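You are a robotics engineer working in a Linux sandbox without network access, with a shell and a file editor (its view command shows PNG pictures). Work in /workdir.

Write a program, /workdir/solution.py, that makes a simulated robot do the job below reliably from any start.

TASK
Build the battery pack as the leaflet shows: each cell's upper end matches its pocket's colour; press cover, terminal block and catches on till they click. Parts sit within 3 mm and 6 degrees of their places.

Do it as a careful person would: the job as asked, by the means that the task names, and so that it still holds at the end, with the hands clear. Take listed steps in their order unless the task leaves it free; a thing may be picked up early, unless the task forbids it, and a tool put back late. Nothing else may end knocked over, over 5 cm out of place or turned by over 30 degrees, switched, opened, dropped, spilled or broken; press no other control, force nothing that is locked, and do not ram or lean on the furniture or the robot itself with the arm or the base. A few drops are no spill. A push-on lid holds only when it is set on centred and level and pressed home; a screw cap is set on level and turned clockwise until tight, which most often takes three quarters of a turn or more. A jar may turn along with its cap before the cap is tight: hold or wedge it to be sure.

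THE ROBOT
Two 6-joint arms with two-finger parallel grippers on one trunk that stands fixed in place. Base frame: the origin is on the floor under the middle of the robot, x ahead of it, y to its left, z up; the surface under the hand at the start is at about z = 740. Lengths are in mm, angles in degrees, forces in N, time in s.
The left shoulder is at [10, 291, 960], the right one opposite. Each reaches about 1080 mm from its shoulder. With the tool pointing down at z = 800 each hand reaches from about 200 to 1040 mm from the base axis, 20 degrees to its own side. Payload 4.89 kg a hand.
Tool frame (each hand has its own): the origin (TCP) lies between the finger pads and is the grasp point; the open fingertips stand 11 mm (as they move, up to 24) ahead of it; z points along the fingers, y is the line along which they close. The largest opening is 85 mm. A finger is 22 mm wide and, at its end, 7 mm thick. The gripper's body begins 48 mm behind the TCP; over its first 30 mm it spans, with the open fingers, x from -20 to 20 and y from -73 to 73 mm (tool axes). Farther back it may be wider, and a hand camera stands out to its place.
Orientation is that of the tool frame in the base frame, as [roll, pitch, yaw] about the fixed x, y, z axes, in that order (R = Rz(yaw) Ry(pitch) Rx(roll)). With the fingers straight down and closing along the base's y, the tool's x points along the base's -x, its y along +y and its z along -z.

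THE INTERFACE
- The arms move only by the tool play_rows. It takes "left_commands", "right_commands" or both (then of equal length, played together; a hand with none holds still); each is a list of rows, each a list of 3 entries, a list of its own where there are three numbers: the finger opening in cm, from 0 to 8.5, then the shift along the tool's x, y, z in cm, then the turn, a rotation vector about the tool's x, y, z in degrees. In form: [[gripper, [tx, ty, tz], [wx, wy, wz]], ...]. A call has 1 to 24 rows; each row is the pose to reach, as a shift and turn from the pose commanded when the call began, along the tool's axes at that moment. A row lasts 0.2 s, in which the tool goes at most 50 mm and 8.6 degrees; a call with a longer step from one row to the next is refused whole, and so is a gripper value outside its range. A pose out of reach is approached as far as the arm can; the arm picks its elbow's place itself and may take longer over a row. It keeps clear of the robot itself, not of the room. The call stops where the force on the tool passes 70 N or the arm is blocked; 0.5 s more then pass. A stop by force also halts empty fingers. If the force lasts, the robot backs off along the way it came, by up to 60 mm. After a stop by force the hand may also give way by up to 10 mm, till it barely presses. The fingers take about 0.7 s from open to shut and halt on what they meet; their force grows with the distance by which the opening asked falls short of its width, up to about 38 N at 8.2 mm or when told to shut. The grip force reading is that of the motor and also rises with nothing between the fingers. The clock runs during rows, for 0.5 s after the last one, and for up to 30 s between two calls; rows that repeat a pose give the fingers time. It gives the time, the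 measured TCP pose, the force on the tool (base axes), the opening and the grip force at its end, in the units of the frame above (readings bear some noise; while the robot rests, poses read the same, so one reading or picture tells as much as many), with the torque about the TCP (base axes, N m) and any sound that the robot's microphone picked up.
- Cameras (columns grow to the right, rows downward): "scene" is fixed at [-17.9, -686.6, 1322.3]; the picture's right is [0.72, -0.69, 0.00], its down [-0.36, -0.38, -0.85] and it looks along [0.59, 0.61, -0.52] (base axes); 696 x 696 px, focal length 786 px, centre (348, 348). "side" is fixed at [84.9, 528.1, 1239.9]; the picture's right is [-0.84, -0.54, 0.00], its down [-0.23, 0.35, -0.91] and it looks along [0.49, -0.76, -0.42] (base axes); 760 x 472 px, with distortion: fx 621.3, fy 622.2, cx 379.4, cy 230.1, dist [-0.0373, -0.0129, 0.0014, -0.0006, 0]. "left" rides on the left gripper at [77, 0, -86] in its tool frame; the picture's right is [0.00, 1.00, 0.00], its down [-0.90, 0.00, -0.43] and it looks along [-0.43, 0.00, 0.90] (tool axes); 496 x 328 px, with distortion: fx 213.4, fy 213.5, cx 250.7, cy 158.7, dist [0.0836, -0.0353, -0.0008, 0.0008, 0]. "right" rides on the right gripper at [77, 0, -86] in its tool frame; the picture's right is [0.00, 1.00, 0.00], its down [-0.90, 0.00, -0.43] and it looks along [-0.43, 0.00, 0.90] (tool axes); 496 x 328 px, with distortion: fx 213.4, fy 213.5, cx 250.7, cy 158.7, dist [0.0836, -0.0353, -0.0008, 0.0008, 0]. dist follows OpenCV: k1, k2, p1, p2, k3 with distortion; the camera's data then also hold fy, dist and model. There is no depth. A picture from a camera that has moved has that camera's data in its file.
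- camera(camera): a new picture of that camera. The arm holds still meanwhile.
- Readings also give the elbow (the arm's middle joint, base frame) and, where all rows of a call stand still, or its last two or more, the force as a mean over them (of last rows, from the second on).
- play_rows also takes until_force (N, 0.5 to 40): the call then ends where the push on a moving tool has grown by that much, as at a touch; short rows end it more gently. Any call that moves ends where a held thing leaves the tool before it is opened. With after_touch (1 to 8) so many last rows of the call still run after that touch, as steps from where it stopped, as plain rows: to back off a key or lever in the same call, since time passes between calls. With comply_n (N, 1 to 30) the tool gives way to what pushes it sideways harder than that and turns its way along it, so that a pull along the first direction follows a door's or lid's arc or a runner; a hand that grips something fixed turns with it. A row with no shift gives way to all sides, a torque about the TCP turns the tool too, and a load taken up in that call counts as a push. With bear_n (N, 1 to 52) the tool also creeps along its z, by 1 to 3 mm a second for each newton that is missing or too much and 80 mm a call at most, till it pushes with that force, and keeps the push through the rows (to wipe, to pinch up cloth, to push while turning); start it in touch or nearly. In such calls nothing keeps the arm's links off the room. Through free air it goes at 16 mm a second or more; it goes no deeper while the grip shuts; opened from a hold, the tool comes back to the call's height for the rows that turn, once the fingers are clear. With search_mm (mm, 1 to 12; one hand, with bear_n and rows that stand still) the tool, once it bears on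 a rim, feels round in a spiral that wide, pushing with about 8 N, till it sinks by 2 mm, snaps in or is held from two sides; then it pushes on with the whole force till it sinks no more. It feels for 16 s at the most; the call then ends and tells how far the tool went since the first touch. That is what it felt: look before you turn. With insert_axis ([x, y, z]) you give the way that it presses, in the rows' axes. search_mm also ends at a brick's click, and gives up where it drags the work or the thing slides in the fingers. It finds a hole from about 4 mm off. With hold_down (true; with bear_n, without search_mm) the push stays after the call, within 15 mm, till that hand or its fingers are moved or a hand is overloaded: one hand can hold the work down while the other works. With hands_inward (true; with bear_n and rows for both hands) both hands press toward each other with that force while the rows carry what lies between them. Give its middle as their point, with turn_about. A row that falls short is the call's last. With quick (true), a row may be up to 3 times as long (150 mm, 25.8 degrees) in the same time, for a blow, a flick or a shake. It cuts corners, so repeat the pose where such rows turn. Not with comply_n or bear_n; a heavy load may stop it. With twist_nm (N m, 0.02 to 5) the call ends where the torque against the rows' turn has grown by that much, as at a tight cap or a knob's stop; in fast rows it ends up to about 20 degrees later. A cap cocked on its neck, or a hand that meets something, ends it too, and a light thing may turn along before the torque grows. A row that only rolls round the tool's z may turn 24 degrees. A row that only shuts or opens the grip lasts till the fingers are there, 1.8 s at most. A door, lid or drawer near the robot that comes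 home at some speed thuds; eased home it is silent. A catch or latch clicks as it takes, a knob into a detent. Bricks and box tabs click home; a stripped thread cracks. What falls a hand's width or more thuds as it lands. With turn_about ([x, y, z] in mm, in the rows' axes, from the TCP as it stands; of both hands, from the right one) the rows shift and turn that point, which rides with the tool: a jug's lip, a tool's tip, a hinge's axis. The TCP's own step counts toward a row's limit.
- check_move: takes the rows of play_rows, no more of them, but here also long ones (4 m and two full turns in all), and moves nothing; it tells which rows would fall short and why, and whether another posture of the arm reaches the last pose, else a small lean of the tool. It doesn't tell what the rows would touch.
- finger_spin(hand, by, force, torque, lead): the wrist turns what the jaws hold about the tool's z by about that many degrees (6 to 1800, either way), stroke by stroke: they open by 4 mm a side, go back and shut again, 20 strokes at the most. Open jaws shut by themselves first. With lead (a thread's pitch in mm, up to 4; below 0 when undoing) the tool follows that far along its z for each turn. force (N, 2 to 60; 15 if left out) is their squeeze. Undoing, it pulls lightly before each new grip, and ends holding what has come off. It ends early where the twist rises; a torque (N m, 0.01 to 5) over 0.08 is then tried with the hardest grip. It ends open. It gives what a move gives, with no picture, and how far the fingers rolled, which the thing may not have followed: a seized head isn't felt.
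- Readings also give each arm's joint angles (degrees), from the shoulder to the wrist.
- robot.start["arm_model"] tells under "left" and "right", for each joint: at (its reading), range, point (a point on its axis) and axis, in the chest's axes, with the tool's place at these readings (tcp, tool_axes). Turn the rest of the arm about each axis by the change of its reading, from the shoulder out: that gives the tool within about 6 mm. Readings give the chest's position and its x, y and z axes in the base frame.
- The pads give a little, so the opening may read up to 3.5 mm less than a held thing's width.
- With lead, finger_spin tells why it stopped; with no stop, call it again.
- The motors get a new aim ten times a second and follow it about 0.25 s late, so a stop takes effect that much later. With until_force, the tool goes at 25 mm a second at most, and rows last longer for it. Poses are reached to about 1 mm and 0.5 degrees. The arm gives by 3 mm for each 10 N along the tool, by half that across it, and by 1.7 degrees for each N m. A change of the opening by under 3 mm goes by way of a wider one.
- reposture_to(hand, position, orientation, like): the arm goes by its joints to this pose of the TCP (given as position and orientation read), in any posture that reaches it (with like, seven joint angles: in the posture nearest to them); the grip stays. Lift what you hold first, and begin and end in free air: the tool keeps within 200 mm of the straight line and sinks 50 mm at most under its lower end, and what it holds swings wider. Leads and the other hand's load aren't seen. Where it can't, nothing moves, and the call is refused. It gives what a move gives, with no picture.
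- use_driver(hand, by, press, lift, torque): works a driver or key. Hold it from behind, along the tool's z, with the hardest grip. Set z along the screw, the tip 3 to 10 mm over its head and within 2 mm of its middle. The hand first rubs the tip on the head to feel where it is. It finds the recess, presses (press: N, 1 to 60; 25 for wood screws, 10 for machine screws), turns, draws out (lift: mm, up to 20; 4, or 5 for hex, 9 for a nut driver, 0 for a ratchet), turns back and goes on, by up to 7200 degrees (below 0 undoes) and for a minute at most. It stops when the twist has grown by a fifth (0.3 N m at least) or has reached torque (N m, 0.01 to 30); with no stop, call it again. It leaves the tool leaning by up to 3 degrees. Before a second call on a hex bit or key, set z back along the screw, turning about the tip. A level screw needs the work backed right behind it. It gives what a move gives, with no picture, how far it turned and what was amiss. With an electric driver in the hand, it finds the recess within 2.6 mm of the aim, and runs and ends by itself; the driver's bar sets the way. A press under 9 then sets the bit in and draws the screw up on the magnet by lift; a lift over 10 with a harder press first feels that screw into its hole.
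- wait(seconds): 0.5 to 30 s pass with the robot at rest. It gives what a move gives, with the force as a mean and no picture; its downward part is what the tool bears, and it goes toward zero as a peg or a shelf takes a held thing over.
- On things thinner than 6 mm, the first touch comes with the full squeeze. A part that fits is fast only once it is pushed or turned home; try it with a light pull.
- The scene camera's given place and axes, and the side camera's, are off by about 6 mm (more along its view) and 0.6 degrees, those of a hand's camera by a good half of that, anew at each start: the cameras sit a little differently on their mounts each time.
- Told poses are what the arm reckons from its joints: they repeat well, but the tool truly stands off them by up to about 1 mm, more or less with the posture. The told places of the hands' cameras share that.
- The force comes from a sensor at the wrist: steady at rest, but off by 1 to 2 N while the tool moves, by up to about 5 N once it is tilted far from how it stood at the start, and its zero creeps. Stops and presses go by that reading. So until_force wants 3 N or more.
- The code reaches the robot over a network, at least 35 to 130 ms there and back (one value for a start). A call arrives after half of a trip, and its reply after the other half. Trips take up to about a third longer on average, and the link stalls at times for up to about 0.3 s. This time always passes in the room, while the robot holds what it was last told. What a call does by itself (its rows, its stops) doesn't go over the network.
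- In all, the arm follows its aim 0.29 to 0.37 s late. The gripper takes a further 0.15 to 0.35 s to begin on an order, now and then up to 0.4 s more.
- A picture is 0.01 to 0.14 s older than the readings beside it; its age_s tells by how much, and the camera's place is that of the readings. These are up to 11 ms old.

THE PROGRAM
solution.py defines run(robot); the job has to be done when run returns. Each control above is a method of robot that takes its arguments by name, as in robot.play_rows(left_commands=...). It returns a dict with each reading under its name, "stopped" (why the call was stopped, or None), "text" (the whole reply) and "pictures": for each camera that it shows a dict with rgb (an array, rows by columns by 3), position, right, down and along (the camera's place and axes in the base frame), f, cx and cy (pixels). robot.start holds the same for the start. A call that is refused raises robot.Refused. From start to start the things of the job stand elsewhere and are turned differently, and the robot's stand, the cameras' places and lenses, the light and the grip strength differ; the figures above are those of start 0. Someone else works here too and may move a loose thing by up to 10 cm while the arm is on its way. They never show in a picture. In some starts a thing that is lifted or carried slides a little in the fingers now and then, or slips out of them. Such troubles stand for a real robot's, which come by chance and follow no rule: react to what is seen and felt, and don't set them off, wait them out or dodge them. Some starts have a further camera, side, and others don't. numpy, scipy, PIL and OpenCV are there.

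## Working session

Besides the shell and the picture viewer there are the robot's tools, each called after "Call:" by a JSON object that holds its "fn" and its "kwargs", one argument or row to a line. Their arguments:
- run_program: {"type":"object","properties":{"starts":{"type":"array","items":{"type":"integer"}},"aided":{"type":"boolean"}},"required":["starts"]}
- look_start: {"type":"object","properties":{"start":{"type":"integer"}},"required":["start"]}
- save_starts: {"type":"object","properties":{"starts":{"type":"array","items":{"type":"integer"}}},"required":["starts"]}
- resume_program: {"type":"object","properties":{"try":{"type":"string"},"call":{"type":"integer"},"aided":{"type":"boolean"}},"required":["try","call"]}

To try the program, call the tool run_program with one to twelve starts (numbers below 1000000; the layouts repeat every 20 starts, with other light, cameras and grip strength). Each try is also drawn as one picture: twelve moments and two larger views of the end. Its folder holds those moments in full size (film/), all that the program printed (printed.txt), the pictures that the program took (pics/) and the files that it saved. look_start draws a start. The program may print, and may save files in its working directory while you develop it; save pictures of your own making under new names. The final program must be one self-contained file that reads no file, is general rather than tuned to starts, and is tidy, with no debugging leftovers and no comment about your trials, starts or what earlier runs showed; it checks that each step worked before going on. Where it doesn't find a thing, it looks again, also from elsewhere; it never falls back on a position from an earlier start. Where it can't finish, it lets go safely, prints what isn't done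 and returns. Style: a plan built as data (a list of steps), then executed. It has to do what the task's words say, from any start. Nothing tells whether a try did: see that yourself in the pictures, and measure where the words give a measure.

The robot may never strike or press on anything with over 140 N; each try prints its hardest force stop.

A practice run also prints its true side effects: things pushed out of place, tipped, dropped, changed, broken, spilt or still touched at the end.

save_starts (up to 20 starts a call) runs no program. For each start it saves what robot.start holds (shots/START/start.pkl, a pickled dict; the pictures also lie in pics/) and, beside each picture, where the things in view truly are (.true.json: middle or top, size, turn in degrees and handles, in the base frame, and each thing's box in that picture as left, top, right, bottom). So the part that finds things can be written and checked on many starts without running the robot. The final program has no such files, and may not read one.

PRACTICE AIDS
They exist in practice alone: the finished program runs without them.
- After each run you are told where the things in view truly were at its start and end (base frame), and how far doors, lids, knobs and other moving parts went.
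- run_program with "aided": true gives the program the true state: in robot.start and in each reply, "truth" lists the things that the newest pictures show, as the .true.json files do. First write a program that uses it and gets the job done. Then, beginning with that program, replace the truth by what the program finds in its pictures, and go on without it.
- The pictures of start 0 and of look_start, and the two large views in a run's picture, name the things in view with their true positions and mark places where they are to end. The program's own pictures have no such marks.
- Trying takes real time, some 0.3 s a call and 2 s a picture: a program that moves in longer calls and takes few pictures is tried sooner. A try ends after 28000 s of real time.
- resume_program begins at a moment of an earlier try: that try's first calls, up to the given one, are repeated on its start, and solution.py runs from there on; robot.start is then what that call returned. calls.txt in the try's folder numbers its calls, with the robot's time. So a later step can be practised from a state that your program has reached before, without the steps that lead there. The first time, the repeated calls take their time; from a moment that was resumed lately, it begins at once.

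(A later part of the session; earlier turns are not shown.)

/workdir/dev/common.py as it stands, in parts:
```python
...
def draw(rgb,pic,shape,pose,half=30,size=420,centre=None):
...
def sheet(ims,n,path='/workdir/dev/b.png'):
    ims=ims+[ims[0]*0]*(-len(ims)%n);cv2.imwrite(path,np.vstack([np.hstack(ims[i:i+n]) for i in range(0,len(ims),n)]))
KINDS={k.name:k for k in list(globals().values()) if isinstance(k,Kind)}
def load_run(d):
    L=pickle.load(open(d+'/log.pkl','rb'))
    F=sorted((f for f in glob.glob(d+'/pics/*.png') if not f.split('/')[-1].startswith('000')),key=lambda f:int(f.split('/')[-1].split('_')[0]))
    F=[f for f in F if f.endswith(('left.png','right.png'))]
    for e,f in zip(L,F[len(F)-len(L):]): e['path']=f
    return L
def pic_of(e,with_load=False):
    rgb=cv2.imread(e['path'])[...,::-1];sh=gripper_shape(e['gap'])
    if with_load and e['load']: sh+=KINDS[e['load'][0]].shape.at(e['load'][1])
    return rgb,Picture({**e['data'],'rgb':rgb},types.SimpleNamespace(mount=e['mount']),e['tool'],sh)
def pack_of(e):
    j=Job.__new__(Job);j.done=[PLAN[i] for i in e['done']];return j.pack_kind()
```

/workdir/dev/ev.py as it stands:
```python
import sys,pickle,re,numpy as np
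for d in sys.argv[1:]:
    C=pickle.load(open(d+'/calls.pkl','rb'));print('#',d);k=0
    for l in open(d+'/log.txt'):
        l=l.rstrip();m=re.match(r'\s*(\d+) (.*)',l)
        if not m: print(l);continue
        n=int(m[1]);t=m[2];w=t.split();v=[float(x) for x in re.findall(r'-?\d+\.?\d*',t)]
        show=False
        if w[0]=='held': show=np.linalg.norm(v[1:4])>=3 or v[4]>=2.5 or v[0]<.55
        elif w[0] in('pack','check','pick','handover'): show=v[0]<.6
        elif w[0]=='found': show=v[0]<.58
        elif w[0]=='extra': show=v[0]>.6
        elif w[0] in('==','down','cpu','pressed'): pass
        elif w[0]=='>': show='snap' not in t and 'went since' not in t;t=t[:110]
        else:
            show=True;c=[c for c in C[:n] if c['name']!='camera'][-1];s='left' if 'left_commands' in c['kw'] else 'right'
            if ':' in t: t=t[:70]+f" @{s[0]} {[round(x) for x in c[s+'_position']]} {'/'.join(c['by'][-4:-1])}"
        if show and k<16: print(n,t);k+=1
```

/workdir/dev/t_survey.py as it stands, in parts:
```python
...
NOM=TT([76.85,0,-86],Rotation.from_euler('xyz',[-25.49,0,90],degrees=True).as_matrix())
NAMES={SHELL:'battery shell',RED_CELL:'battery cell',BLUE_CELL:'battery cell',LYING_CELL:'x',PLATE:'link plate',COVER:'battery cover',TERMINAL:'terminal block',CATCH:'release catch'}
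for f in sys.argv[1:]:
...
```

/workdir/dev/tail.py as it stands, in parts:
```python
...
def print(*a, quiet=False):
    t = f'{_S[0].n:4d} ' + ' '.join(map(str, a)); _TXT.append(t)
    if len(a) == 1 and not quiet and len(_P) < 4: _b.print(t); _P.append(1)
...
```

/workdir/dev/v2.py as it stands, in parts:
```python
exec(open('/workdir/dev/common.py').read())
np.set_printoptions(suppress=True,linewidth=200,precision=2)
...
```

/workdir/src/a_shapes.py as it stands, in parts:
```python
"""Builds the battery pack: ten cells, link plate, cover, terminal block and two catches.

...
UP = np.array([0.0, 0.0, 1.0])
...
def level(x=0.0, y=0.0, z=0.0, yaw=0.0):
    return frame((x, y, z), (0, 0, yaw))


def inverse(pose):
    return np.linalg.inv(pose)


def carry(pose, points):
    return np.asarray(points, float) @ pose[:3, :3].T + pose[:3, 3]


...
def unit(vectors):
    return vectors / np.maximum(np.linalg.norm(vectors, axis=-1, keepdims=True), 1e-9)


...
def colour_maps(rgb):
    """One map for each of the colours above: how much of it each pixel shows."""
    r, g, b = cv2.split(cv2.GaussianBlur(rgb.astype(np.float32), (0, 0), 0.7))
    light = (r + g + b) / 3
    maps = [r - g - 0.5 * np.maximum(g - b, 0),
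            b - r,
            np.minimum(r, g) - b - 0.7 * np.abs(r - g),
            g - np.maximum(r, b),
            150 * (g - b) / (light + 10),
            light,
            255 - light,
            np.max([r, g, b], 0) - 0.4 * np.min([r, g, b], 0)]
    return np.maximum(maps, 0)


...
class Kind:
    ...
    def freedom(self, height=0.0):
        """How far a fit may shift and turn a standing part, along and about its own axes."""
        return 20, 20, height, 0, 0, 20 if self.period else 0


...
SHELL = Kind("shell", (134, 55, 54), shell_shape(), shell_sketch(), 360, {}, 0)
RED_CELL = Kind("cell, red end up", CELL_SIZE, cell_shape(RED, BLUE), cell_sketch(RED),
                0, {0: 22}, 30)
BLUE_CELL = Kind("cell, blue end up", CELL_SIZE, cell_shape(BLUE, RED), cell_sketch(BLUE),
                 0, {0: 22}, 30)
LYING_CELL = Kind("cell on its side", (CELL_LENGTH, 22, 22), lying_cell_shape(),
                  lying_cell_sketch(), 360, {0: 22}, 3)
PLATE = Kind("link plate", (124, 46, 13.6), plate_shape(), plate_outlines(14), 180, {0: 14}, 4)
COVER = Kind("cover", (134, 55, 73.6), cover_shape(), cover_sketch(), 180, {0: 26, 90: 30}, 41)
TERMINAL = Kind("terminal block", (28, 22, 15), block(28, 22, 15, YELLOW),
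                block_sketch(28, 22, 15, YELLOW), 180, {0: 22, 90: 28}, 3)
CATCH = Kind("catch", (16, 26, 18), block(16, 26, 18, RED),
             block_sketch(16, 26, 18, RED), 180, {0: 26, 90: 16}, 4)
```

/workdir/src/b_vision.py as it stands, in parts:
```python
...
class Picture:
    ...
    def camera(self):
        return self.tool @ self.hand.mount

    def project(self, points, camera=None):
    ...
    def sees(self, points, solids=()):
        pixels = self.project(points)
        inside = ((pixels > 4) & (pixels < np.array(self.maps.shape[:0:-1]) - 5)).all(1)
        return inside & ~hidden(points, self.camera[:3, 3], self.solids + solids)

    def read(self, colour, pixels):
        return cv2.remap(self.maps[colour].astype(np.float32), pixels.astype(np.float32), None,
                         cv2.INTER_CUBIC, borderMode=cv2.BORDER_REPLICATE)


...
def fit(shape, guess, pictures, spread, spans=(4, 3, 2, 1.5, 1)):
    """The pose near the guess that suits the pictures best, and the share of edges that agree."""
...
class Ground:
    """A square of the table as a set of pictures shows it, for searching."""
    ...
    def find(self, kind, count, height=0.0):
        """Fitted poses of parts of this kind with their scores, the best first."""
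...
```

View /workdir/dev/b.png

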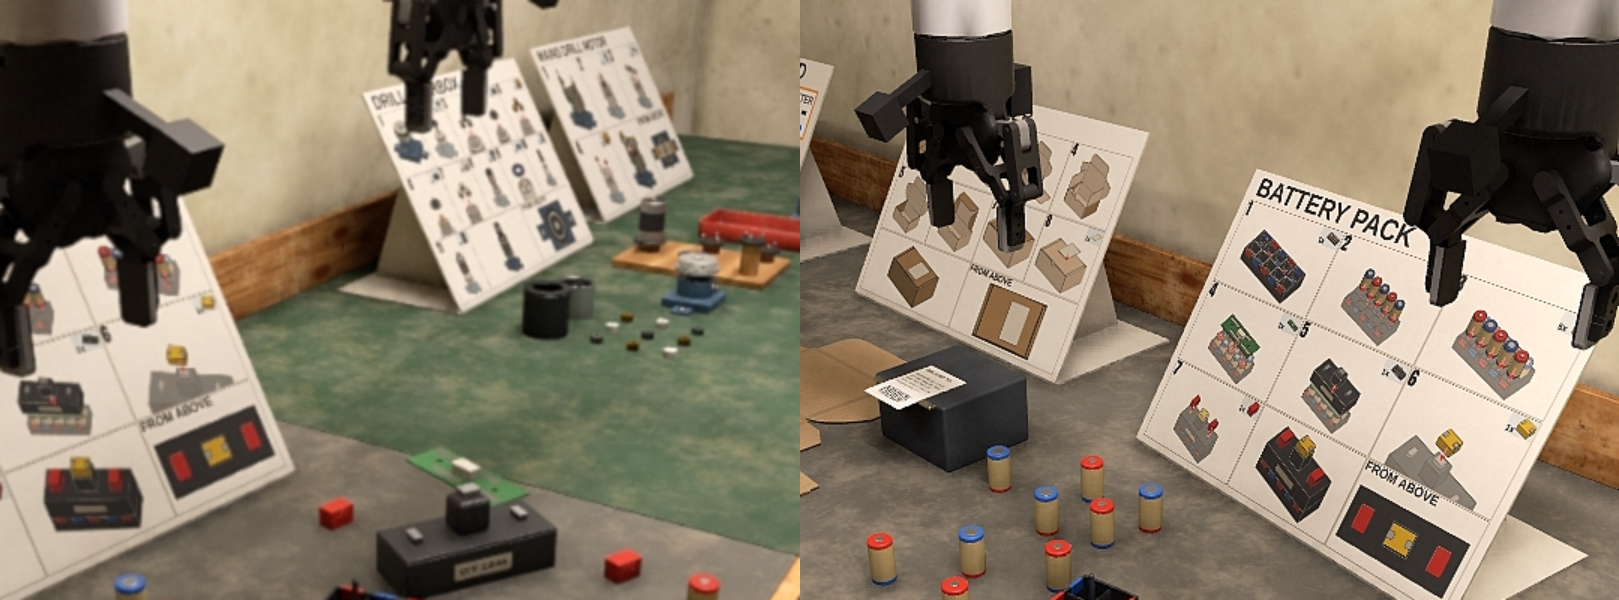

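```bash
cd /workdir && cat > dev/v.py <<'E'
exec(open('/workdir/dev/common.py').read())
np.set_printoptions(suppress=True,linewidth=200,precision=1)
ims=[]
for s,name,cond in((3,'battery cell',lambda t:t['centre'][2]<755),(5,'release catch',lambda t:t['tilt']>45),(8,'release catch',lambda t:t['tilt']>45 and t['centre'][2]<760)):
    c=[]
    for e in load_run(f'runs/009_start{s}'):
        cam=e['tool']@e['mount']
        for t in e['truth']:
            if t['name']==name and cond(t):
                l=carry(inverse(cam),t['centre'])
                if abs(l[0]/l[2])<.9 and -.65<l[1]/l[2]<.05: c.append((np.linalg.norm(l),e['n'],e,t))
    c.sort(key=lambda x:x[0])
    for d,n,e,t in c[:36:6]:
        rgb,p=pic_of(e);u=p.project(np.array([t['centre']]))[0]
        im=draw(rgb,p,LYING_CELL.shape,level(0,0,0),9000/d,300,u);cv2.putText(im,f'{s} {n} {d:.0f}',(5,20),0,.6,(255,255,255));ims.append(im)
sheet(ims,6)
E
python3 dev/v.py; python3 dev/ev.py runs/009_start18 | head -5
```

```text
# runs/009_start18
209    > right hand out of reach, approached as far as the arm can: row 13 (row 13: the arm would meet the other a
210    > right hand out of reach, approached as far as the arm can: row 1 (row 1: the arm would meet the other arm
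210 cell 9: the right arm fell short of a pose @r [269, 270, 897] line_up/travel/move
248 check 0.22 [5.2 1.3]
```

View /workdir/dev/b.png

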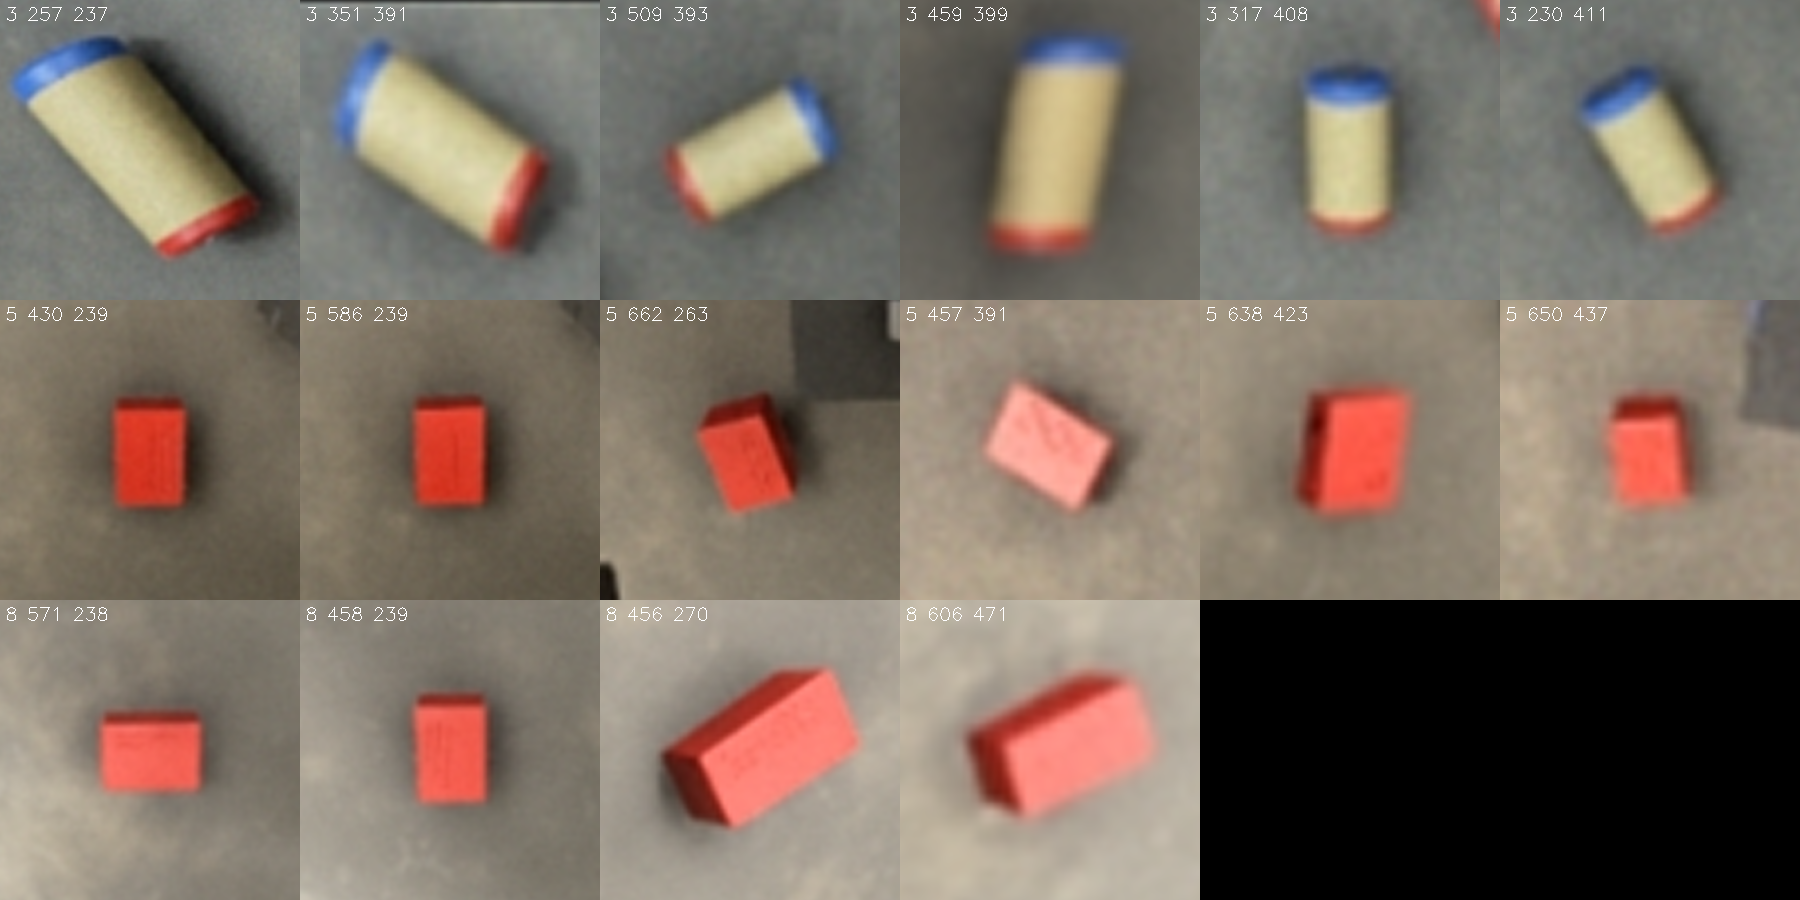

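```bash
cd /workdir && cat > dev/bench.py <<'E'
# usage: bench.py run-dirs ; survey (last one in each run) true/false scores + close-up scores
exec(open('/workdir/dev/common.py').read())
from multiprocessing import Pool
cv2.setNumThreads(1)
def kind_of(t):
    n=t['name']
    if n=='battery cell': return RED_CELL if t['tilt']<20 else BLUE_CELL if t['tilt']>160 else LYING_CELL
    return {'battery shell':SHELL,'link plate':PLATE,'battery cover':COVER,'terminal block':TERMINAL,'release catch':CATCH}[n]
def one(d):
    L=load_run(d);M={e['side']:e['mount'] for e in L};S=[e for e in L if e['by']=='survey'];S=S[-12:] if d.endswith('start3') else S[:12]
    for e in S: e['mount']=M[e['side']]
    truth=list({tuple(t['centre']):t for e in S for t in e['truth']}.values());G=Ground([pic_of(e)[1] for e in S],(580,0),500);o=d[9:].ljust(9)
    for k,nm in ((RED_CELL,'R'),(BLUE_CELL,'B'),(LYING_CELL,'L'),(PLATE,'P'),(COVER,'C'),(TERMINAL,'T'),(CATCH,'K')):
        r=G.find(k,12 if max(k.size)<50 else 4);tt=[t for t in truth if kind_of(t) is k and t['foot_top_z'][0]<742]
        good=min([max([s for q,s in r if np.linalg.norm(q[:2,3]-t['centre'][:2])<4],default=0) for t in tt],default=np.nan)
        bad=max([s for q,s in r if all(np.linalg.norm(q[:2,3]-t['centre'][:2])>max(t['size'][:2])*.6+5 for t in truth)],default=0)
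        o+=f' {nm}{good*100:3.0f}/{bad*100:<2.0f}'
    A={}
    for e in L:
        if e['by']=='line_up' and e['load']:
            k=KINDS[e['load'][0]];p=pic_of(e)[1]
            A.setdefault('held',[]).append(fit(k.shape,e['tool']@e['load'][1],[p],(.3,1,6,0,0,0),(6,4,3,2,1.5,1))[1])
            A.setdefault('pack',[]).append(fit(pack_of(e).shape,e['pack'],[pic_of(e,True)[1]],SHELL.freedom())[1])
        if e['by'] in('pick','take'):
            t=min(e['truth'],key=lambda t:np.linalg.norm(e['tool'][:2,3]-t['centre'][:2]));k=kind_of(t)
            if t['tilt'] in(0,180):A.setdefault('pick',[]).append(fit(k.shape,level(*t['centre'][:2],740,t['yaw']),[pic_of(e)[1]],k.freedom())[1])
    return o+' '+' '.join(f'{k} {min(v)*100:.0f}/{np.median(v)*100:.0f}' for k,v in A.items())
with Pool(2) as p: print('\n'.join(p.map(one,sys.argv[1:],1)))
E
time python3 dev/bench.py runs/009*
python3 - <<'E'
s=open('/workdir/src/a_shapes.py').read()
s=s.replace('''    light = (r + g + b) / 3
    maps = [r - g - 0.5 * np.maximum(g - b, 0),''','''    cast = np.sqrt(np.clip(np.median(((r + 1) / (b + 1))[g >= np.median(g)]) / 1.1, 0.8, 1.5))
    r, b = r / cast, b * cast
    light = (r + g + b) / 3
    maps = [r - g - 0.5 * np.maximum(g - b, 0) - 0.05 * light,''')
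open('/workdir/src/a_shapes.py','w').write(s)
E
python3 dev/bench.py runs/009*
```

```text
start1    R 71/38 B 62/13 Lnan/28 P 86/0  C 85/25 T 75/42 K 88/57 pick 81/100 held 53/80 pack 55/83
start17   R 66/59 B 61/53 Lnan/26 P 92/0  C 85/29 T 83/40 K 83/69 pick 92/97 held 75/86 pack 65/83
start18   R 70/7  B 62/0  Lnan/5  P 92/0  C 78/17 T 85/37 K 89/57 pick 92/100 held 78/85 pack 67/81
start3    Rnan/28 Bnan/12 L 49/23 P 79/0  C 77/25 T 85/35 K 77/62 pick 95/97 held 81/84 pack 71/84
start4    R 67/26 B 66/21 Lnan/20 P 74/0  C 87/29 T 85/53 K 84/55 pick 87/97 held 36/78 pack 70/79
start5    R 76/30 B 69/0  Lnan/48 P 95/0  C 86/31 T 84/44 K 91/52 pick 78/95 held 36/72 pack 64/82
start6    R 77/32 B 69/27 Lnan/15 P 84/0  C 90/26 T 84/32 K 88/56 pick 82/97 held 75/90 pack 69/80
start7    R 68/31 B 59/0  Lnan/19 P 73/0  C 90/24 T 74/50 K 81/71 pick 92/97 held 25/55 pack 75/81
start8    R 71/32 B 59/0  Lnan/18 P 95/0  C 96/27 T 79/42 K 89/43 pick 87/95 held 31/72 pack 65/83
start9    R 79/40 B 73/42 Lnan/29 P 92/0  C 75/29 T 87/36 K 85/55 pick 76/97 held 69/89 pack 67/83
start1    R 70/36 B 61/15 Lnan/27 P 87/0  C 86/27 T 77/42 K 91/54 pick 81/99 held 56/80 pack 56/83
start17   R 69/59 B 61/56 Lnan/26 P 89/0  C 83/29 T 83/33 K 87/54 pick 90/97 held 75/86 pack 67/83
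start18   R 71/26 B 65/10 Lnan/7  P 92/0  C 78/16 T 87/37 K 90/39 pick 92/99 held 80/85 pack 67/82
start3    Rnan/27 Bnan/9  L 48/22 P 79/0  C 76/26 T 84/37 K 80/60 pick 95/97 held 79/84 pack 71/84
start4    R 70/24 B 64/20 Lnan/22 P 88/0  C 85/29 T 79/32 K 86/46 pick 82/97 held 44/82 pack 70/80
start5    R 74/31 B 66/21 Lnan/2  P 95/0  C 85/31 T 84/39 K 90/38 pick 80/95 held 48/84 pack 66/82
start6    R 75/33 B 68/23 Lnan/16 P 90/0  C 90/27 T 84/38 K 89/45 pick 80/96 held 75/90 pack 69/80
start7    R 70/31 B 56/18 Lnan/26 P 89/0  C 90/27 T 71/43 K 86/46 pick 95/97 held 23/60 pack 77/83
start8    R 71/32 B 58/1  Lnan/17 P 94/0  C 97/27 T 77/37 K 91/42 pick 85/95 held 31/72 pack 65/83
start9    R 78/41 B 73/42 Lnan/29 P 94/0  C 74/28 T 88/34 K 85/56 pick 75/97 held 67/89 pack 67/83
real	1m15.067s
user	2m24.894s
sys	0m2.163s
```

```bash
cd /workdir && cat > dev/v.py <<'E'
exec(open('/workdir/dev/common.py').read())
np.set_printoptions(suppress=True,linewidth=200,precision=1)
ims=[]
def surv(d,sl):
    L=load_run(d);M={e['side']:e['mount'] for e in L};S=[e for e in L if e['by']=='survey'][sl]
    for e in S: e['mount']=M[e['side']]
    return [pic_of(e) for e in S],list({tuple(t['centre']):t for e in S for t in e['truth']}.values())
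def show(P,k,q,n):
    V=[(rgb,p) for rgb,p in P if unit(p.camera[:3,3]-q[:3,3])[2]>.6 and p.sees(q[None,:3,3]+20*UP)[0]];print(len(V),'views')
    for rgb,p in V[:n]: ims.append(draw(rgb,p,k.shape,q,20,270))
P,T=surv('runs/009_start17',slice(0,12));G=Ground([p for _,p in P],(580,0),500)
for k in (RED_CELL,BLUE_CELL):
    q,s=[(q,s) for q,s in G.find(k,12) if all(np.linalg.norm(q[:2,3]-t['centre'][:2])>20 for t in T)][0];print(q[:2,3],s);show(P,k,q,1)
P,T=surv('runs/009_start8',slice(0,12));G=Ground([p for _,p in P],(580,0),500)
q,s=G.find(BLUE_CELL,12)[3];print(q[:2,3],s);show(P,BLUE_CELL,q,5)
P,T=surv('runs/009_start3',slice(-12,None));G=Ground([p for _,p in P],(580,0),500)
q,s=G.find(LYING_CELL,12)[2];print(q[:2,3],s);show(P,LYING_CELL,q,5)
for s in (4,5,7,8):
    c=[]
    for e in load_run(f'runs/009_start{s}'):
        if e['by']=='line_up' and e['load']:
            k=KINDS[e['load'][0]];rgb,p=pic_of(e);g=e['tool']@e['load'][1];q,sc=fit(k.shape,g,[p],(.3,1,6,0,0,0),(6,4,3,2,1.5,1));c.append((sc,e['n'],draw(rgb,p,k.shape,q,48,270,(250,185)),(inverse(g)@q)[2,3]))
    print(s,np.array([x[3] for x in c]));ims.append(min(c,key=lambda x:x[0])[2])
sheet(ims,7)
E
python3 dev/v.py
```

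```text
[ 998.6 -127.9] 0.5901639344262295
1 views
[1009.9 -103.4] 0.5576923076923077
1 views
[738.5 148.5] 0.5764192139737991
7 views
[327.4  86.9] 0.475
5 views
4 [ 0.1  1.   0.4  1.1 -0.5  0.8  0.2  0.7 -0.1  0.4  0.3  0.1 -1.  -0.4 -0.1  0.4  0.3 -0.4  0.4]
5 [ 0.1  1.   0.7  0.5  1.1  0.4 -0.1 -1.1  0.6  0.6 -0.7  0.3  0.8 -0.2 -0.9 -1.  -0.7 -3.1 -0.7 -0.1]
7 [ 1.3 -0.2 -0.5  1.3  0.4  0.7  1.6  1.   0.7  1.8  1.   1.   0.9  0.6  1.2  1.1  0.9]
8 [ 0.1  0.8  1.1  0.4  1.2  0.4  0.   0.2  0.6  0.9  0.5  0.8 -0.   0.5 -1.3  0.5  0.4  0.6  0.9 -0.3  0.4 -0.3  4.5 -1.1  0.9  0.1]
```

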